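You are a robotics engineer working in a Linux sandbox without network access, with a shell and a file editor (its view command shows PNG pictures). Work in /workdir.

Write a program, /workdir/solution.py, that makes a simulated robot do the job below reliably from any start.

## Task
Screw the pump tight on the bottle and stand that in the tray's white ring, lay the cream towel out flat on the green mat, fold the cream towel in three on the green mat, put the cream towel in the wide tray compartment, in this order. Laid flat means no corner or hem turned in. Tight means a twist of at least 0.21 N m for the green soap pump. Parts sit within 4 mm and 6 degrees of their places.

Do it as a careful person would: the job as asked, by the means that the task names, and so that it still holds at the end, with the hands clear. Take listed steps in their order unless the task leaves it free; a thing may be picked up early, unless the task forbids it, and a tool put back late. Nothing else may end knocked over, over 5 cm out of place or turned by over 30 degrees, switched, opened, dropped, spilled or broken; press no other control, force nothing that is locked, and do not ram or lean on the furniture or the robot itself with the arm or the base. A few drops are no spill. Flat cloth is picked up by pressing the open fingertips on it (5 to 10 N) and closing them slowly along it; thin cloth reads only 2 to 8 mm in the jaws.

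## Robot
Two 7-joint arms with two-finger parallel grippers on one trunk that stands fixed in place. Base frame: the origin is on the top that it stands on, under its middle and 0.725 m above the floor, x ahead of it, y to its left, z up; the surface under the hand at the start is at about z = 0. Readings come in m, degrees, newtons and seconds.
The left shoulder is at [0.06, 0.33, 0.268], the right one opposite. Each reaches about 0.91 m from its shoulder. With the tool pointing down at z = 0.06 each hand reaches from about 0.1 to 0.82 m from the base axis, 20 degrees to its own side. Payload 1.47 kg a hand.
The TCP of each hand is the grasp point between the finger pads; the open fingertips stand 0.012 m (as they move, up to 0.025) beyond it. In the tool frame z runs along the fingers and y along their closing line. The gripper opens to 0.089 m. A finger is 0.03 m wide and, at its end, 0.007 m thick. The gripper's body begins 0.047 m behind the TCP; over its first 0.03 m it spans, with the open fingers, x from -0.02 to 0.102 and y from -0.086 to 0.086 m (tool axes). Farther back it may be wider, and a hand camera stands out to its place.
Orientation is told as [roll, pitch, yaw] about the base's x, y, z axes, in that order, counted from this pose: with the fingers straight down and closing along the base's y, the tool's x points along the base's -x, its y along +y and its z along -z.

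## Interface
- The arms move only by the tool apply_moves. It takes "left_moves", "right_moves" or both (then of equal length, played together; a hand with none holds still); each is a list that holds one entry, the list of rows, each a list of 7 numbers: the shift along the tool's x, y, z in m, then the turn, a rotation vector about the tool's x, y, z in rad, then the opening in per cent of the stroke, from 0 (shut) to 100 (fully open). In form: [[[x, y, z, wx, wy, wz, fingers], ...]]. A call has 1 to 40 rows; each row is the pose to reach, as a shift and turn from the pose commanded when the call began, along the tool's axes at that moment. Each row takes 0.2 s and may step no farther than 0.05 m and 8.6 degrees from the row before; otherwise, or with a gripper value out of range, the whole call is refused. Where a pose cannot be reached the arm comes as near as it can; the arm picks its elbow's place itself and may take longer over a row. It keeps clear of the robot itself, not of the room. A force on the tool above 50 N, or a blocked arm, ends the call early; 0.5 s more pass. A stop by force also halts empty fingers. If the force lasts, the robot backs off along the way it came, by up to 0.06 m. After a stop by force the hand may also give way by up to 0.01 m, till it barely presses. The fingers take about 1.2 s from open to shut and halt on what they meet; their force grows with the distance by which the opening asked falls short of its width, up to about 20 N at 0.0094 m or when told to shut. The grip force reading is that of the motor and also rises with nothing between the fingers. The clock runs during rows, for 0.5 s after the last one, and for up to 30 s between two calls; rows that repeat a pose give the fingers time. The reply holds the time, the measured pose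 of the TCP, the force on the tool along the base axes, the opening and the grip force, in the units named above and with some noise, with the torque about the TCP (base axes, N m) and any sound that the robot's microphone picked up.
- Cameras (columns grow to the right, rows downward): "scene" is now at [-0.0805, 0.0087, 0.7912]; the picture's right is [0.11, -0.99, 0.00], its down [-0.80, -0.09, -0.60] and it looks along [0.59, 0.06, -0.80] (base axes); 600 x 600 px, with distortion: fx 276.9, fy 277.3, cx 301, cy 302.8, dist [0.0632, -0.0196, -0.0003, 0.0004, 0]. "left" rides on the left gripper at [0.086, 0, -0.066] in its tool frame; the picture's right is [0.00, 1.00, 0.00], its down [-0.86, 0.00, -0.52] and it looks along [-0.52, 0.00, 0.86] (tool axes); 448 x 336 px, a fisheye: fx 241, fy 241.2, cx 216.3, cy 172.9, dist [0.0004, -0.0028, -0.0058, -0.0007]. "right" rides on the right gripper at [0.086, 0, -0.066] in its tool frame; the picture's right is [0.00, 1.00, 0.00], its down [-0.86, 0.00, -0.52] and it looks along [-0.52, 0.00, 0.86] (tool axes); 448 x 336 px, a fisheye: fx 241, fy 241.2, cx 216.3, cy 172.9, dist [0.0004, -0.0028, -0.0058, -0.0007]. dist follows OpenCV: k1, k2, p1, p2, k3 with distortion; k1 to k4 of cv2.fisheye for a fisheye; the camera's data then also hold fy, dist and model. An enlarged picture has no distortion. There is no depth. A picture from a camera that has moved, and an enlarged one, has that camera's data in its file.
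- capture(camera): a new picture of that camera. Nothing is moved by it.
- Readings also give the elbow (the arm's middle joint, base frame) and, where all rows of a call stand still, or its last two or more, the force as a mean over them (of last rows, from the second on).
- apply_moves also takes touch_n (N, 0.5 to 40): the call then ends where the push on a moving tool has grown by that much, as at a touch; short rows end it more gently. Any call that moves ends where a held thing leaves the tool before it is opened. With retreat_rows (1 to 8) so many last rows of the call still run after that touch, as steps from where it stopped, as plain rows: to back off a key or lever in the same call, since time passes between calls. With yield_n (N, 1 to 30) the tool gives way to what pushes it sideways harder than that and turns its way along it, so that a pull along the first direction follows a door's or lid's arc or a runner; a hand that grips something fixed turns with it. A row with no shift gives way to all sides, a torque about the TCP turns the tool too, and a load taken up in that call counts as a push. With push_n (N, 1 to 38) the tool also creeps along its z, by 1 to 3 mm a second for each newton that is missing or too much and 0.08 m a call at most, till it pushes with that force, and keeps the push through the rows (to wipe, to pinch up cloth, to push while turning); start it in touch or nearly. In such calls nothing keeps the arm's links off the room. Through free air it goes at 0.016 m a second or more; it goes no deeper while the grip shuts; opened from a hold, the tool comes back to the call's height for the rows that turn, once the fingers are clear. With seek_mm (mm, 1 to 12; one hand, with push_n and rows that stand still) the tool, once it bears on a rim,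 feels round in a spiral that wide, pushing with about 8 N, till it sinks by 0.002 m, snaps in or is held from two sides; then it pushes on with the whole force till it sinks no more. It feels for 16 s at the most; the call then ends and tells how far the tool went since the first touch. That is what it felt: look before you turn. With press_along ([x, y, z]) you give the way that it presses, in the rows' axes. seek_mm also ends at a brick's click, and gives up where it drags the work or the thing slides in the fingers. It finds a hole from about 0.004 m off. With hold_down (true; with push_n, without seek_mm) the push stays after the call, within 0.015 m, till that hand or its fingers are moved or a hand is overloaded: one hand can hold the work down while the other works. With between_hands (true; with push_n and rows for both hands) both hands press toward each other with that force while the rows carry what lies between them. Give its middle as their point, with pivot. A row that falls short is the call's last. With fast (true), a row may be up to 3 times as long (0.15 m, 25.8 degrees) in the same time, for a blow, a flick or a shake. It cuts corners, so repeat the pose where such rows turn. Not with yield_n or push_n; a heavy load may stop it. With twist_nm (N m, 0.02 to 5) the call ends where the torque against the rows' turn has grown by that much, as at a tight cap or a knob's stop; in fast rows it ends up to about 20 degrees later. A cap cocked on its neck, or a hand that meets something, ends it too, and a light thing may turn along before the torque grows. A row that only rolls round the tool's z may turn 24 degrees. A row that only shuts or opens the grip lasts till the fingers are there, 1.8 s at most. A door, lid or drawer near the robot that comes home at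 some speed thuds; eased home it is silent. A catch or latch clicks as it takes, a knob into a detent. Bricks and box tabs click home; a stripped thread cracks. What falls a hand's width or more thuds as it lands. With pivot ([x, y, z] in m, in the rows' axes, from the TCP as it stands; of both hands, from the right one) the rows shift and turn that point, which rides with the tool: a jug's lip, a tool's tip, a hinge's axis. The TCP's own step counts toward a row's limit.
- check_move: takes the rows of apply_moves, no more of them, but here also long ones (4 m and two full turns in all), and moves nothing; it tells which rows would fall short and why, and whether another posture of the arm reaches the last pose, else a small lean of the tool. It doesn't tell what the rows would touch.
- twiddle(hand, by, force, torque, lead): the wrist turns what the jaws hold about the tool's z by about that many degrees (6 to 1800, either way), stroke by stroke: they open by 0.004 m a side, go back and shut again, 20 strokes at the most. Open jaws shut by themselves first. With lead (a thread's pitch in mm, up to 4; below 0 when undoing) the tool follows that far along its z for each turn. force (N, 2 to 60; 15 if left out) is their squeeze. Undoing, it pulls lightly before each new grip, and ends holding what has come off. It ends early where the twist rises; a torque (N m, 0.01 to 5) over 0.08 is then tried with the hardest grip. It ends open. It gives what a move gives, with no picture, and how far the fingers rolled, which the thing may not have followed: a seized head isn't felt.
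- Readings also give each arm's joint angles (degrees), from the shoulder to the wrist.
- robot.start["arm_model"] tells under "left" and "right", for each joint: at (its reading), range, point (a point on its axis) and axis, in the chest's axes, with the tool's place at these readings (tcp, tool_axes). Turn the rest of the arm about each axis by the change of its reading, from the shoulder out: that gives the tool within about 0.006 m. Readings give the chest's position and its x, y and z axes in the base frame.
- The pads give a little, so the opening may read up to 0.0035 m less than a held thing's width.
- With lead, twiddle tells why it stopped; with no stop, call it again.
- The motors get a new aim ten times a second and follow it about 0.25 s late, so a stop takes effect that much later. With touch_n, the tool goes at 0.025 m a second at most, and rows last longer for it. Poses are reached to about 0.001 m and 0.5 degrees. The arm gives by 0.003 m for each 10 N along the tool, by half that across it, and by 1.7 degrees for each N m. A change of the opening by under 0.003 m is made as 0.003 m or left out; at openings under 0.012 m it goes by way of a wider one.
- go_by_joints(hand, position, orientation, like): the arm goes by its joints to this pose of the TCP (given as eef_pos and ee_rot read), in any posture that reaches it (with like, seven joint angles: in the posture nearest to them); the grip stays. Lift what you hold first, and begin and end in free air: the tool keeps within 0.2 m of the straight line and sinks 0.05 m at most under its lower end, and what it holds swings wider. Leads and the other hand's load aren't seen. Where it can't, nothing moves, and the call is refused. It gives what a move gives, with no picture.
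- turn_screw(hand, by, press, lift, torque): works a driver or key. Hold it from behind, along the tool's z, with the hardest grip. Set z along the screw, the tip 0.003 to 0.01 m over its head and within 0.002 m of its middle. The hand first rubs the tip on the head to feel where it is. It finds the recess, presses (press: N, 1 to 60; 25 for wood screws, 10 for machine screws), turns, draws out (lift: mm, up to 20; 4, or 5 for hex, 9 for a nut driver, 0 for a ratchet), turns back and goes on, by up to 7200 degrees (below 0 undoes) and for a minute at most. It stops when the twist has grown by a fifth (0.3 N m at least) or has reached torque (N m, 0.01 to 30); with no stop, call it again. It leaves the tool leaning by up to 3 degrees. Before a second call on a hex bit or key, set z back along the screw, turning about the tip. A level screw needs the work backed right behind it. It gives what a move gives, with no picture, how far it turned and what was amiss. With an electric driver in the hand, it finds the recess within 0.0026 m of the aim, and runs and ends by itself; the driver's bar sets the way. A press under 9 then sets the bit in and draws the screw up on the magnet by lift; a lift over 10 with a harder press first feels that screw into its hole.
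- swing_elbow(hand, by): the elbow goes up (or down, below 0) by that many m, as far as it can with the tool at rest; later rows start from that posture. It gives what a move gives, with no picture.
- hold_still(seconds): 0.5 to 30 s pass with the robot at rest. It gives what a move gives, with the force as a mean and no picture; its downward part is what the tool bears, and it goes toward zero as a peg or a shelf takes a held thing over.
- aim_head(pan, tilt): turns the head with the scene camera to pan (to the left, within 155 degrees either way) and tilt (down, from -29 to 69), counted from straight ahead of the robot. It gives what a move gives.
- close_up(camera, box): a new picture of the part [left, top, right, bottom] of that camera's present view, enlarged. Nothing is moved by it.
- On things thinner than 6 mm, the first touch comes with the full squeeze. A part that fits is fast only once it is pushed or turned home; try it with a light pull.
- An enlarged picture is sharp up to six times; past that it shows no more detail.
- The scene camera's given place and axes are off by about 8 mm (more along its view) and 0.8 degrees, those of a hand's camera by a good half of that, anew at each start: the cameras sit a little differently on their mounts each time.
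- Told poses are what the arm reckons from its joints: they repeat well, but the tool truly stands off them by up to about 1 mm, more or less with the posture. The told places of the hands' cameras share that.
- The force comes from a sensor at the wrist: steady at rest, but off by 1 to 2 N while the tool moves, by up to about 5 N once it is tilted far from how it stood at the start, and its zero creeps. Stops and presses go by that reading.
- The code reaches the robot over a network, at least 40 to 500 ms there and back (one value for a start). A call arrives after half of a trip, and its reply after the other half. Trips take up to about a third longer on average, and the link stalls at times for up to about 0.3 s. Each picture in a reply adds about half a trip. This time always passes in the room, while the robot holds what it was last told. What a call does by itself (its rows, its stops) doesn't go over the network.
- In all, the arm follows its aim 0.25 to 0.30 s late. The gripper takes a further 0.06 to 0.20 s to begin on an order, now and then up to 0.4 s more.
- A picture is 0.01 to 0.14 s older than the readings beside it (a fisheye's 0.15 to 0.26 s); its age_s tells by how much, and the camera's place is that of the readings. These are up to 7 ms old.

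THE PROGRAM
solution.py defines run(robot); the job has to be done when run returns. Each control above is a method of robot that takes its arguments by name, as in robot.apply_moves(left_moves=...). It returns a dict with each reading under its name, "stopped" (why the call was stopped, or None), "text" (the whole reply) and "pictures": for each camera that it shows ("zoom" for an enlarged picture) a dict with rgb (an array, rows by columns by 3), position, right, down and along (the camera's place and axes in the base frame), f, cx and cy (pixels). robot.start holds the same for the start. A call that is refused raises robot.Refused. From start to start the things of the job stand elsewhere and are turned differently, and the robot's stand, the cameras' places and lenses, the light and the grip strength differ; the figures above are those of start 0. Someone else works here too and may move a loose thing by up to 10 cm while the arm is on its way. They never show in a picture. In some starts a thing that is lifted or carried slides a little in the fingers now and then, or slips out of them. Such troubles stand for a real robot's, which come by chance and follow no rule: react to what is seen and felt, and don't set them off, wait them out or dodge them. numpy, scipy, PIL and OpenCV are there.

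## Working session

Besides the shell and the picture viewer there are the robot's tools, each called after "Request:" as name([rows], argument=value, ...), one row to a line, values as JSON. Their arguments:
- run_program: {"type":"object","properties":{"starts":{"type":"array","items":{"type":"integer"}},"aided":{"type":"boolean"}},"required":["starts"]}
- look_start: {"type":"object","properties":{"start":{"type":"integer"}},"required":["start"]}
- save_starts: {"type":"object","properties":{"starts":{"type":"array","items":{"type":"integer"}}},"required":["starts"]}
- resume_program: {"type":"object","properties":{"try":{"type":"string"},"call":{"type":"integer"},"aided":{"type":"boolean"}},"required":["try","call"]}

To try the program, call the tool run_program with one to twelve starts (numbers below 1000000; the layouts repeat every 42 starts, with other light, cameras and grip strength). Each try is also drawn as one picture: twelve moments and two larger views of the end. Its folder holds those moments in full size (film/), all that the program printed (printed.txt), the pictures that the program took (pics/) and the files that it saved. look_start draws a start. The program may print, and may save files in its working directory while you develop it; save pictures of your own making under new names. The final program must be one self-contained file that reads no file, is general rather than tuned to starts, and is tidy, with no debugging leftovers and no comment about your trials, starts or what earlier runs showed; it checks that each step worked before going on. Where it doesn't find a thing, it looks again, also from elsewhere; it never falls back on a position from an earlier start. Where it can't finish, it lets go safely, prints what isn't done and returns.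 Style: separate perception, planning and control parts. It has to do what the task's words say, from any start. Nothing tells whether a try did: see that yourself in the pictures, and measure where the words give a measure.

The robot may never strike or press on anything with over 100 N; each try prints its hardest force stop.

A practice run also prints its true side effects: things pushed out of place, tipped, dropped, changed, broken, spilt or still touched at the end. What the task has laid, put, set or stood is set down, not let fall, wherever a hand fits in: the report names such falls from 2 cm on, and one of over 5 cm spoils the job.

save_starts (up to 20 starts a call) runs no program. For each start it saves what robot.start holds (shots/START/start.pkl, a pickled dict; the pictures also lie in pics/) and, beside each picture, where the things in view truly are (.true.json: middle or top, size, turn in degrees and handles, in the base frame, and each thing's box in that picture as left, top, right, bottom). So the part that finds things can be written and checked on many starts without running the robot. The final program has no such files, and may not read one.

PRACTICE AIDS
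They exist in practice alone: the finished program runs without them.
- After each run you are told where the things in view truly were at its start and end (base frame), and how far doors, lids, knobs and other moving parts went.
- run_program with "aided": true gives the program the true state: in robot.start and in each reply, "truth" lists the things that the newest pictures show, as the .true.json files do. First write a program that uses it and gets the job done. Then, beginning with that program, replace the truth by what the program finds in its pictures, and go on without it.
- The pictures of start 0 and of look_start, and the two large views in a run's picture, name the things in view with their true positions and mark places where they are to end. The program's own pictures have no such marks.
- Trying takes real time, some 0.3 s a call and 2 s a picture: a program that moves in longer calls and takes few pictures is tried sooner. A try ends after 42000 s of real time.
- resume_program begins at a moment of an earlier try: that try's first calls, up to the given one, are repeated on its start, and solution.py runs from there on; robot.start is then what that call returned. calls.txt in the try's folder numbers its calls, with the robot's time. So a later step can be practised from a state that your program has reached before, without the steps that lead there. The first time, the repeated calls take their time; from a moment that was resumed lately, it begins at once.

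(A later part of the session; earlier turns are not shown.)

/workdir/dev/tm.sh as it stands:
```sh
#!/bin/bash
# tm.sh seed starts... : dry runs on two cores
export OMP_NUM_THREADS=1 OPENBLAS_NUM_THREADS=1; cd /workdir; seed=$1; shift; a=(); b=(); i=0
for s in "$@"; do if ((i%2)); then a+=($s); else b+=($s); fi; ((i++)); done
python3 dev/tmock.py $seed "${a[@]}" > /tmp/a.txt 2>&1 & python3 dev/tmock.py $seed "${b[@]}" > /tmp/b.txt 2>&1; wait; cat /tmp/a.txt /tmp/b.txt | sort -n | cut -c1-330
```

```bash
cd /workdir; export OMP_NUM_THREADS=1 OPENBLAS_NUM_THREADS=1; (NOZ=100 python3 dev/nofold.py 41 17 27 19 10 > /tmp/n1.txt 2>&1 & NOZ=-100 python3 dev/nofold.py 41 17 27 19 10 > /tmp/n2.txt 2>&1; wait); cat /tmp/n1.txt /tmp/n2.txt | grep -v "^   " | cut -c1-330;  NOZ=-45 dev/tm.sh 1 1 3 5 7 10 15 17 19 23 24 27 35 36 41 11 13 38 | cut -c1-300
```

```text
41 90 [ 0.236 -0.015  0.   ] bottle [ 0.453 -0.029] ['2.2', '2.4', '2.3', '2.1', '2.3', '2.2', 'NO', '1.2'] ['1.3', '1.2', '1.2', '1.8', 'NO', '1.4', 'NO', 'NO']
17 84 [ 0.183 -0.012  0.   ] bottle [ 0.443 -0.056] ['3.4', '3.5', '3.3', '2.2', '3.0', '2.6', '3.4', '3.6'] ['0.2', '-0.1', '0.5', '1.4', '0.4', '1.1', '0.9', '-1.7']
27 90 [ 0.196 -0.015  0.   ] bottle [ 0.415 -0.187] ['5.8', '5.3', '6.2', '5.4', '5.6', '5.7', '4.9', '5.0'] ['1.3', '-0.5', '0.2', '0.9', '1.5', '1.0', '-0.1', '-0.2']
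19 84 [ 0.183 -0.012  0.   ] bottle [ 0.375 -0.162] ['5.0', '5.2', '4.9', '5.0', '5.1', '5.1', '4.9', '5.1'] ['-0.1', 'NO', '-0.4', '-1.2', '-1.7', '0.1', '-1.1', 'NO']
10 90 [ 0.236 -0.015  0.   ] bottle [0.48  0.144] ['1.5', '4.5', '3.2', '3.5', '4.0', '1.4', '1.0', '2.4'] ['5.6', '6.3', '5.7', '5.4', '5.8', '5.7', '5.9', '5.8']
41 90 [ 0.236 -0.015  0.   ] bottle [ 0.453 -0.029] ['3.9', '3.5', '3.6', '4.0', '2.0', '4.1', '2.4', '2.0'] ['3.3', '1.2', '2.1', '3.3', '1.4', '2.9', '2.6', '2.0']
17 84 [ 0.183 -0.012  0.   ] bottle [ 0.443 -0.056] ['3.7', '3.7', '3.3', '2.6', '3.3', '3.0', '3.1', '3.8'] ['1.1', '0.2', '1.6', '2.0', '1.1', '1.6', '1.5', '-1.3']
27 90 [ 0.196 -0.015  0.   ] bottle [ 0.415 -0.187] ['5.8', '5.3', '6.2', '5.4', '5.6', '5.7', '4.9', '5.0'] ['-0.3', 'NO', '-1.4', '-0.3', '-0.0', '-0.4', '-0.1', 'NO']
19 84 [ 0.183 -0.012  0.   ] bottle [ 0.375 -0.162] ['5.2', '5.8', '5.2', '5.4', '5.5', '5.2', '5.4', '5.3'] ['-1.5', '-2.8', '-2.0', '-2.8', '-3.0', '-1.5', '-2.2', '-2.3']
10 90 [ 0.236 -0.015  0.   ] bottle [0.48  0.144] ['3.5', '6.1', '4.6', '4.7', '1.5', '4.0', '3.8', '3.9'] ['5.6', '6.3', '5.7', '5.4', '5.8', '5.7', '5.9', '5.8']
Still running in the background as job /tmp/bash_jobs.1000/054dd8183ae6 (pid 16832).
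```

```bash
cd /workdir; NOZ=45 dev/tm.sh 1 0 2 4 6 8 9 12 14 16 18 20 21 22 25 26 28 29 30 31 32 33 34 37 39 40 | cut -c1-300
```

```text
Still running in the background as job /tmp/bash_jobs.1000/39f81bf7c104 (pid 16860).
```

```bash
cd /workdir; cat /tmp/bash_jobs.1000/054dd8183ae6/stdout | tail -80; echo ------; cat /tmp/bash_jobs.1000/39f81bf7c104/stdout | tail -60; ls /tmp/bash_jobs.1000/39f81bf7c104/; ps aux | grep python | head; cat dev/tm.sh
```

```text
41 90 [ 0.236 -0.015  0.   ] bottle [ 0.453 -0.029] ['2.2', '2.4', '2.3', '2.1', '2.3', '2.2', 'NO', '1.2'] ['1.3', '1.2', '1.2', '1.8', 'NO', '1.4', 'NO', 'NO']
17 84 [ 0.183 -0.012  0.   ] bottle [ 0.443 -0.056] ['3.4', '3.5', '3.3', '2.2', '3.0', '2.6', '3.4', '3.6'] ['0.2', '-0.1', '0.5', '1.4', '0.4', '1.1', '0.9', '-1.7']
27 90 [ 0.196 -0.015  0.   ] bottle [ 0.415 -0.187] ['5.8', '5.3', '6.2', '5.4', '5.6', '5.7', '4.9', '5.0'] ['1.3', '-0.5', '0.2', '0.9', '1.5', '1.0', '-0.1', '-0.2']
19 84 [ 0.183 -0.012  0.   ] bottle [ 0.375 -0.162] ['5.0', '5.2', '4.9', '5.0', '5.1', '5.1', '4.9', '5.1'] ['-0.1', 'NO', '-0.4', '-1.2', '-1.7', '0.1', '-1.1', 'NO']
10 90 [ 0.236 -0.015  0.   ] bottle [0.48  0.144] ['1.5', '4.5', '3.2', '3.5', '4.0', '1.4', '1.0', '2.4'] ['5.6', '6.3', '5.7', '5.4', '5.8', '5.7', '5.9', '5.8']
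41 90 [ 0.236 -0.015  0.   ] bottle [ 0.453 -0.029] ['3.9', '3.5', '3.6', '4.0', '2.0', '4.1', '2.4', '2.0'] ['3.3', '1.2', '2.1', '3.3', '1.4', '2.9', '2.6', '2.0']
17 84 [ 0.183 -0.012  0.   ] bottle [ 0.443 -0.056] ['3.7', '3.7', '3.3', '2.6', '3.3', '3.0', '3.1', '3.8'] ['1.1', '0.2', '1.6', '2.0', '1.1', '1.6', '1.5', '-1.3']
27 90 [ 0.196 -0.015  0.   ] bottle [ 0.415 -0.187] ['5.8', '5.3', '6.2', '5.4', '5.6', '5.7', '4.9', '5.0'] ['-0.3', 'NO', '-1.4', '-0.3', '-0.0', '-0.4', '-0.1', 'NO']
19 84 [ 0.183 -0.012  0.   ] bottle [ 0.375 -0.162] ['5.2', '5.8', '5.2', '5.4', '5.5', '5.2', '5.4', '5.3'] ['-1.5', '-2.8', '-2.0', '-2.8', '-3.0', '-1.5', '-2.2', '-2.3']
10 90 [ 0.236 -0.015  0.   ] bottle [0.48  0.144] ['3.5', '6.1', '4.6', '4.7', '1.5', '4.0', '3.8', '3.9'] ['5.6', '6.3', '5.7', '5.4', '5.8', '5.7', '5.9', '5.8']

------
pid
stderr
stdout
waiter
agent    17004  0.0  0.0   4320  2632 ?        S    19:23   0:00 grep python
#!/bin/bash
# tm.sh seed starts... : dry runs on two cores
export OMP_NUM_THREADS=1 OPENBLAS_NUM_THREADS=1; cd /workdir; seed=$1; shift; a=(); b=(); i=0
for s in "$@"; do if ((i%2)); then a+=($s); else b+=($s); fi; ((i++)); done
python3 dev/tmock.py $seed "${a[@]}" > /tmp/a.txt 2>&1 & python3 dev/tmock.py $seed "${b[@]}" > /tmp/b.txt 2>&1; wait; cat /tmp/a.txt /tmp/b.txt | sort -n | cut -c1-330
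```

```bash
cd /workdir; wc -l src/*.py; cat src/90_run.py src/62_laundry.py
```

```text
    33 src/00_head.py
   107 src/10_geom.py
   107 src/20_pic.py
   109 src/21_scene.py
   149 src/22_pump_see.py
   227 src/24_towel_see.py
   122 src/30_arm.py
   180 src/35_plan.py
   153 src/36_pump_plan.py
   371 src/37_cloth_plan.py
   188 src/40_rig.py
   183 src/45_eyes.py
   395 src/50_pump.py
   207 src/60_towel.py
   114 src/62_laundry.py
    15 src/90_run.py
  2660 total
# ---------------------------------------------------------------- the job as a whole

def run(robot):
    rig = Rig(robot, Planner(robot.start, Room()))
    eyes = Eyes(rig)
    dispenser, laundry = Dispenser(rig, eyes), Laundry(Cloth(rig, eyes))
    try:
        eyes.survey()
        dispenser.run()
        laundry.run(dispenser.keep)
    except Exception as trouble:        # whatever it is, nothing may stay in the hands
        print(f"giving up: {trouble}; not done:", ", ".join(dispenser.undone() + laundry.undone()) or "clearing the hands")
        for hand in sorted(HANDS, key=rig.gap):
            with contextlib.suppress(Failure):
                rig.set_down(hand)
class Laundry:
    """Lays the towel out, folds it in three and stows it; each step begins with a look at what the last one left."""

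    def __init__(self, cloth):
        self.cloth, self.room = cloth, cloth.room
        self.folds, self.lays, self.stalls, self.carries, self.best_share = 0, 0, 0, 0, 0.0
        self.open_end = self.tail = self.homes = self.tray = None
        self.tried = []         # the outward bearings of the hems that have been held since the towel last opened further
        self.stowed = False

    def run(self, watch):
        """`watch` is called before each step, to see that the earlier work still holds."""
        self.room.clutter = Clutter(self.room.mat, self.room.tray, self.cloth.eyes.overviews)
        for _ in range(32):
            try:
                watch()
                self.cloth.rig.tolerance = 0.012
                self.prepare()
                self.step()
                if self.stowed:
                    return
            except Mishap as mishap:
                print("trying the towel again:", mishap)
                self.cloth.free_hands()
        raise Failure("the towel could not be laid flat, folded and stowed")

    def undone(self):
        return (["laying the towel flat"] * (self.folds == 0) + ["folding it in three"] * (self.folds < 2)
                + ["putting it in the tray"] * (not self.stowed))

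    def prepare(self):
        """Makes room for the flat towel, once, and settles where it may lie, again whenever the tray has moved."""
        if self.tray is None:
            self.cloth.look(self.room.mat.centre, LAYER)
            self.cloth.eyes.follow_tray()
            self.tray = self.room.tray
            self.cloth.make_room()
        if self.homes is None or self.tray is not self.room.tray:
            self.homes, self.tray = self.cloth.homes(), self.room.tray

    def step(self):
        """Does what is next, until the folded towel is seen to lie in the compartment."""
        room, carried = self.room, self.carries > 0
        seen = self.cloth.look((compartment(room.tray) if carried else room.mat).centre,
                               LAYER * (0.7 + 0.6 * self.folds) + TRAY_FLOOR * carried)
        box = self.folded_box(seen)
        if self.folds == 2:
            self.cloth.eyes.follow_tray()
            smooth = seen.share > 0.32 or self.carries > 2
            self.stowed = carried and smooth and compartment(room.tray).distance(seen.points).max() < 0.012
            self.carries += 1
            if not (self.stowed or self.cloth.stow(box)):
                raise Failure("the folded towel can't be carried to the tray")
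            return
        self.carries = 0
        if self.folds == 1:
            folded = self.cloth.fold([box], box.size[0] / 2, 2 * LAYER)
        else:
            folded = self.lies_flat(seen) and self.cloth.fold([box, box.facing(box.yaw + 180)], FIRST_FLAP, LAYER)
        if folded:
            self.folds, self.open_end, self.cloth.chooser.doubt = self.folds + 1, folded.yaw + 180, 0.0
            self.stalls, self.best_share, self.tried = 0, 0.0, [folded.yaw]
        else:
            self.folds = 0
            self.spread(seen)

    def folded_box(self, seen):
        """The rectangle that the towel fills; folds that don't show as they should no longer count."""
        box = seen.rectangle()
        filled = seen.share * TOWEL_SIZE.prod() / box.size.prod() > 0.88
        if self.folds == 2 and not (filled and np.all(np.abs(box.size - [0.265, 0.143]) < [0.025, 0.025])):
            self.folds, self.open_end = 1, self.open_end + 180
        if self.folds == 1:
            facing = box.facing(self.open_end)
            if filled and np.all(np.abs(facing.size - [0.279, 0.262]) < [0.025, 0.025]):
                return facing
            self.folds = 0
        return box

    def lies_flat(self, seen):
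        box, sites = seen.rectangle(), Sites(self.room, 0.025)
        full = Box(box.centre, box.yaw, TOWEL_SIZE)
        return (seen.share > 0.95 and seen.shortfall(full) < min(0.012 + 0.001 * self.lays, 0.018)
                and sites.cost(full) < min(sites.cost(home) for _, home in self.homes) + 8 + 2 * self.lays)

    def spread(self, seen):
        """Does the one thing that is likeliest to bring the towel nearer to lying flat."""
        cloth, loose = self.cloth, Sites(self.room, 0.05)
        if seen.share > min(self.best_share + 0.03, 0.93):
            self.stalls, self.tried = 0, self.tried[-1:]
        else:
            self.stalls += 1
        self.best_share = max(self.best_share, seen.share)
        hems = seen.hems() if self.stalls < (2 if seen.share < 0.8 else 4) and seen.share > 0.4 else []
        for hem in hems:
            hem.fault += 5 * sum(abs(wrap(bearing(hem.outward) - tried)) < 40 for tried in self.tried)
        elsewhere = [(cost + (5 if seen.share > DOUBLED_SHARE else 1), site) for cost, site in loose.best(TOWEL_SIZE)
                     if all(abs(wrap(site.yaw - home.yaw, 180)) > 10 for _, home in self.homes)]
        laid = cloth.lay_by_hem(loose, self.homes + elsewhere, sorted(hems, key=lambda hem: hem.fault)[:3])
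        if laid:
            lay, hem, face = laid
            self.tried = [bearing(lay.onward) + face * (tried - bearing(hem.outward)) for tried in self.tried] + [bearing(lay.onward)]
            self.lays += seen.share > 0.9
            return
        self.stalls, self.best_share, self.tried = 0, 0.0, []
        cloth.chooser.doubt += 0.5 * bool(hems)
        tail = self.tail and seen.share < 0.5 and not self.room.misses and seen.nearest(self.tail.point, 0.02)
        for corner in ([tail] if tail else []) + seen.best_corners(self.room.misses)[:4]:
            self.tail = cloth.lay_by_diagonal(loose, corner)
            if self.tail:
                return
        raise Failure("the towel is out of reach")
```

```bash
cd /workdir; cat src/*.py > /tmp/final.py; python3 dev/undef.py /tmp/final.py; python3 dev/undef.py /tmp/final.py -u; cat dev/wrap.py dev/full.py dev/e16.py; cat mk.sh; tr -d '\000' < /tmp/a.txt | cut -c1-250; tr -d '\000' < /tmp/b.txt | cut -c1-250
```

```text
unused local .0 in genexpr 104
unused local .0 in genexpr 119
unused local spin in interpolate 127
unused local positions in smoothed 134
unused local spins in smoothed 134
unused local .0 in genexpr 160
unused local box in sides 278
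unused local .0 in genexpr 289
unused local reach in calibrate 310
unused local p in calibrate 310
unused local floor in find 430
unused local with_bottle in find 430
unused local spread in find 430
unused local pump in match 450
unused local .0 in genexpr 459
unused local labels in green_spots 464
unused local spokes in find_circles 474
unused local .0 in genexpr 490
unused local .0 in genexpr 494
unused local run in _trace 567
unused local .0 in genexpr 578
unused local within in nearest 597
unused local .0 in genexpr 636
unused local .0 in genexpr 639
unused local .0 in genexpr 651
unused local frames in balls 802
unused local start in __init__ 914
unused local .0 in genexpr 924
unused local counts in _rehearse 927
unused local spread in both 969
unused local outer in both 969
unused local .0 in genexpr 1015
unused local way in legs 1020
unused local .0 in genexpr 1025
unused local .0 in genexpr 1032
unused local foot in bottle_balls 1071
unused local held in insertion_scripts 1109
unused local foot in insertion_scripts 1109
unused local axes in insertion_scripts 1109
unused local grip in screw_scripts 1122
unused local body in holder_scripts 1129
unused local way in holder_scripts 1129
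unused local lifted in plan_handover 1135
unused local held in ring_scripts 1155
unused local ring in ring_scripts 1155
unused local points in gap_to_circles 1214
unused local .0 in genexpr 1227
unused local .0 in genexpr 1254
unused local outlet in pinches_among 1292
unused local opening in pinches_among 1292
unused local scoop in pinches_among 1292
unused local .0 in genexpr 1294
unused local along in hem_pinches 1307
unused local over in __init__ 1340
unused local hand in track 1352
unused local slacks in ways 1365
unused local track in ways 1365
unused local tail in lays 1389
unused local .0 in genexpr 1400
unused local room in hem_lays 1404
unused local sites in diagonal_lays 1423
unused local ways_of in folds 1451
unused local .0 in genexpr 1523
unused local ways_of in rehearse 1543
unused local rest in follow 1637
unused local counts in follow 1637
unused local .0 in genexpr 1640
unused local .0 in genexpr 1653
unused local hand in genexpr 1653
unused local grips in set_fingers 1671
unused local .0 in genexpr 1701
unused local target in visit 1783
unused local distance in visit 1783
unused local camera in hidden 1876
unused local joints in hidden 1876
unused local .0 in genexpr 1894
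unused local offset in put_back 1976
unused local yaw in put_back 1976
unused local .0 in genexpr 2050
unused local collar in upright_pump 2200
unused local .0 in genexpr 2202
unused local pitch in roll 2220
unused local .0 in genexpr 2253
unused local more in stretch 2390
unused local plans in lay 2398
unused local wider in lay 2398
unused local poses in lay 2398
unused local by_tray in lay 2398
unused local least in homes 2438
unused local .0 in genexpr 2445
unused local .0 in genexpr 2446
unused local sites in lay_by_hem 2449
unused local places in lay_by_hem 2449
unused local flap in fold 2487
unused local below in fold 2487
unused local home in free_hands 2516
unused local .0 in genexpr 2615
unused local face in spread 2617
unused local .0 in genexpr 2627
unused local .0 in genexpr 2629
never read: ['WHITE']
import warnings; warnings.filterwarnings('ignore',message='Gimbal')
def instrument(spy,rig,eyes):
    real=eyes.picture
    def picture(*a,**k):
        p=real(*a,**k); _pk.dump(dict(pic=p.data,cast=p.cast,camera=a[0],truth=dict(spy.truth),pose={h:rig.pose(h) for h in HANDS},joints=rig.joints()),open(f'c{spy.n:03d}.pkl','wb')); return p
    eyes.picture=picture
def show(v):
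    if isinstance(v,Pump): return f'Pump(c={v.collar},stem={v.stem},noz={bearing(v.nozzle):.0f},m={v.match:.2f})'
    if isinstance(v,Box): return f'Box({v.centre[:2]},{v.yaw:.1f},{v.size})'
    if isinstance(v,Corner): return f'Corner({v.point[:2]},in={v.inward:.0f},ang={v.angle:.0f},f={v.fault:.1f})'
    if isinstance(v,Outline): return f'Outline(area={v.share:.2f},{[show(c) for c in v.corners]})'
    if isinstance(v,(tuple,list)): return '('+','.join(show(x) for x in v[:6])+')'
    if isinstance(v,dict): return '{'+','.join(f'{k}:{show(x)}' for k,x in v.items())+'}'
    if isinstance(v,np.ndarray): return str(v) if v.size<5 else '[..]'
    if isinstance(v,float): return f'{v:.4g}'
    return str(v)[:60] if isinstance(v,(int,str,bool,type(None))) else '.'
def trace(obj,names,after=None):
    for name in names.split():
        def wrap_(f,name=name):
            def g(*a,**k):
                log('ENTER',name,show(a))
                try: r=f(*a,**k)
                except Failure as e: log('RAISE',name,repr(e)); raise
                log('LEAVE',name,show(r))
                if after: after()
                return r
            return g
        if isinstance(obj,dict): obj[name]=wrap_(obj[name])
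        else: setattr(obj,name,wrap_(getattr(obj,name)))
def true_pump(spy):
    T=spy.truth; P=T.get('green soap pump'); H=T.get('green soap pump head')
    if not P: return
    c=np.array(P['centre'])
    if P['tilt']<30: a=UP
    else:
        a=heading(P['yaw']+90); a=a*np.sign(a@((np.array(H['centre'])-c) if H else heading(T['washstand tray']['yaw'])))
    B=T.get('ribbed bottle',{})
    log('    TRUE collar',c+0.034*a,'stem',a,'tilt',P['tilt'],'yaw',P['yaw'],'| bottle',B.get('centre'),B.get('tilt'),B.get('yaw'))
def surveyed(spy,eyes):
    if 'green mat' not in spy.truth or 'washstand tray' not in spy.truth: return
    tr=true_room(spy); room=eyes.room
    d=lambda x,y:f'{1000*(x.centre-y.centre)[0]:5.1f} {1000*(x.centre-y.centre)[1]:5.1f} {wrap(x.yaw-y.yaw,180):5.1f}'
    log('SURVEY mat',d(room.mat,tr.mat),'tray',d(room.tray,tr.tray),'true ring',tr.tray.world(*RING_IN_TRAY))
def dump_state(eyes):
    room=eyes.room; b=lambda x:(x.centre.tolist(),x.yaw,x.size.tolist())
    log('STATE',repr(dict(errors={k:v.tolist() for k,v in eyes.errors.items()},casts={k:np.asarray(v).tolist() for k,v in eyes.casts.items()},mat=b(room.mat),tray=b(room.tray),things={k:v.tolist() for k,v in room.things.items()})))
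def towel_hooks(spy,rig,eyes,cl,job,limit):
    look=cl.look
    def lk(*a):
        limit(); o=look(*a); tw(spy); b=o.rectangle()
        log('LOOK',spy.n,show(o),show(b),f'short={o.shortfall(Box(b.centre,b.yaw,TOWEL_SIZE)):.4f} folds={job.folds} hems',[(h.long,round(float(h.fault),1)) for h in o.hems()])
        if job.folds: eyes.picture('scene',b.centre,0.19)
        return o
    cl.look=lk
    take=cl.take; pinch=cl.pinch; P={}
    def tk(plans,pinches):
        P['plans']=plans; log('TAKE',{h:(p.point[:2].round(3).tolist(),round(p.outlet),p.twist,p.lean,round(p.opening,3)) for h,p in pinches.items()},'merit',round(float(plans['left'].merit),1),'end',{h:(plans[h].poses[-1][0].round(3).tolist(),reading_from_axes(plans[h].poses[-1][1]).round().tolist()) for h in HANDS})
        take(plans,pinches)
    def pn(pinches,*a):
        pinch(pinches,*a)
    cl.take,cl.pinch=tk,pn
    lay=cl.lay
    def ly(l,plans,st):
        log('LAY',show(l.site),f'{l.first_yaw:.0f}>{l.first_yaw+l.swivel:.0f} span {l.span:.3f} onward {bearing(l.onward):.0f}'); lay(l,plans,st)
    cl.lay=ly
    trace(cl,'make_room homes lay_by_hem lay_by_diagonal fold stow free_hands stretch'); trace(job,'lies_flat'); trace(eyes,'follow_tray')
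    tl=eyes.towel
    def tw_(*a):
        o=tl(*a); tw(spy); return o
    eyes.towel=tw_
def full(robot,minutes=80,pump=True):
    spy=Spy(robot); pl=Planner(robot.start,Room()); rig=Rig(spy,pl); eyes=Eyes(rig)
    def limit():
        if _tm.time()-spy.t0>minutes*60: raise RuntimeError('limit')
    try:
        eyes.survey(); surveyed(spy,eyes); dump_state(eyes); instrument(spy,rig,eyes)
        D=Dispenser(rig,eyes)
        def plimit():
            true_pump(spy)
            if spy.n>330: raise RuntimeError('limit')
        trace(D,'put_back find_ring find_bottle pick check_hold feel_in seat insert hand_over take_from_above twist tighten stand_in_ring leave_in_ring'.replace(' feel_in',''),plimit)
        try: D.run(); surveyed(spy,eyes); print('pump done',rig.reply['clock'],spy.n)
        except Exception as e:
            log(_tb.format_exc()); print('PUMP EXC',repr(e))
            for h in HANDS: rig.set_down(h)
        dump_state(eyes); log('TOWEL',spy.n)
        cl=Cloth(rig,eyes); job=Laundry(cl); towel_hooks(spy,rig,eyes,cl,job,limit)
        job.run(D.keep); print('towel done',rig.reply['clock'],spy.n,'pump at ring',eyes.pump_at_ring())
    except Exception as e: log(_tb.format_exc()); print('EXC',repr(e))
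def run(robot): full(robot,115)
#!/bin/bash
# mk.sh experiment.py : library + hooks + experiment
cd /workdir; cat src/[0-8]*.py dev/hooks.py "$@" > solution.py; python3 dev/undef.py solution.py && date
2 t=253 cpu=18.4 prep25s c1.2 trail-l M0 L(146>180 m10.3) L(179>180 m10.5 off9 tr26 cl138) fold177 fold357 stow stowed
6 t=254 cpu=12.5 prep10s c0.0 trail-r M90 L(60>90 m10.3) L(93>90 m10.8 off-15 tr28 cl70) fold92 fold272 stow stowed
9 t=249 cpu=15.1 prep18s c0.1 trail-l M0 L(33>90 m10.1) L(83>90 m10.3 off-7 tr21 cl47) fold89 fold269 stow stowed
14 t=251 cpu=12.2 prep13s c1.3 trail-r M84 L(116>180 m9.3) s(88>90 m9.7 off9 tr22 cl143) fold180 fold359 stow stowed
18 t=246 cpu=14.2 prep14s c1.3 trail-l M60 L(91>180 m8.5) s(91>90 m8.5 off9 tr23 cl140) fold181 fold1 stow stowed
21 t=254 cpu=11.5 prep16s c1.1 trail-r M96 L(127>180 m10.3) s(86>90 m9.7 off9 tr34 cl144) fold178 fold358 stow stowed
25 t=251 cpu=14.3 prep12s c0.8 trail-l M60 L(28>60 m10.6) s(150>150 m8.8 off16 tr18 cl45) fold236 fold56 stow stowed
28 t=260 cpu=13.7 prep7s c1.4 trail-l M0 L(145>180 m9.3) s(93>90 m6.1 off9 tr20 cl66) fold175 fold355 stow stowed
30 t=253 cpu=15.2 prep17s c1.3 trail-l M0 L(153>180 m10.3) L(180>180 m10.5 off9 tr23 cl151) fold179 fold359 stow stowed
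32 t=251 cpu=16.0 prep16s c0.6 trail-l M0 L(151>96 m8.8) L(94>96 m9.7 off3 tr17 cl44) fold93 fold273 stow stowed
34 t=246 cpu=12.9 prep16s c1.3 trail-l M84 L(54>0 m10.0) L(178>180 m10.6 off9 tr23 cl168) fold182 fold2 stow stowed
39 t=259 cpu=12.5 prep16s c1.2 trail-l M0 L(32>0 m10.1) s(92>90 m10.0 off9 tr28 cl145) fold2 fold182 stow stowed
0 t=247 cpu=12.9 prep16s c1.4 trail-r M90 L(59>0 m10.4) L(183>180 m10.1 off9 tr17 cl147) fold177 fold357 stow stowed
4 t=248 cpu=15.9 prep11s c0.3 trail-l M60 L(31>90 m10.8) L(88>90 m8.9 off-22 tr24 cl32) fold89 fold269 stow stowed
8 t=247 cpu=15.6 prep18s c0.2 trail-l M0 L(143>90 m10.7) L(87>90 m9.8 off-7 tr20 cl27) fold86 fold266 stow stowed
12 t=266 cpu=11.9 prep10s c1.3 trail-l M0 L(143>180 m9.4) s(88>90 m8.1 off9 tr33 cl105) fold179 fold359 stow stowed
16 t=246 cpu=14.5 prep15s c0.0 trail-r M90 L(123>90 m10.1) L(88>90 m10.7 off-25 tr27 cl41) fold91 fold271 stow stowed
20 t=255 cpu=14.0 prep19s c1.1 trail-r M135 L(165>90 m9.3) L(98>90 m9.9 off9 tr12 cl31) fold94 fold274 stow stowed
22 t=248 cpu=12.8 prep13s c1.3 trail-l M84 L(51>0 m10.0) s(90>90 m10.0 off9 tr17 cl141) fold179 fold359 stow stowed
26 t=249 cpu=12.9 prep16s c0.4 trail-r M84 L(117>90 m9.4) L(89>90 m9.9 off-0 tr18 cl40) fold92 fold272 stow stowed
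29 t=263 cpu=10.0 prep13s c1.4 trail-r M180 L(145>180 m9.5) L(0>0 m8.7 off9 tr128 cl27) fold180 fold360 stow stowed
31 t=250 cpu=13.0 prep10s c0.7 trail-l M60 L(30>90 m10.3) L(83>90 m10.5 off-4 tr21 cl43) fold88 fold268 stow stowed
33 t=244 cpu=13.9 prep10s c0.6 trail-l M60 L(26>90 m10.4) s(4>90 m8.8 off9 tr17 cl100) fold180 fold0 stow stowed
37 t=252 cpu=13.8 prep13s c1.3 trail-l M0 L(150>180 m10.4) s(89>90 m9.8 off9 tr23 cl140) fold180 fold360 stow stowed
```

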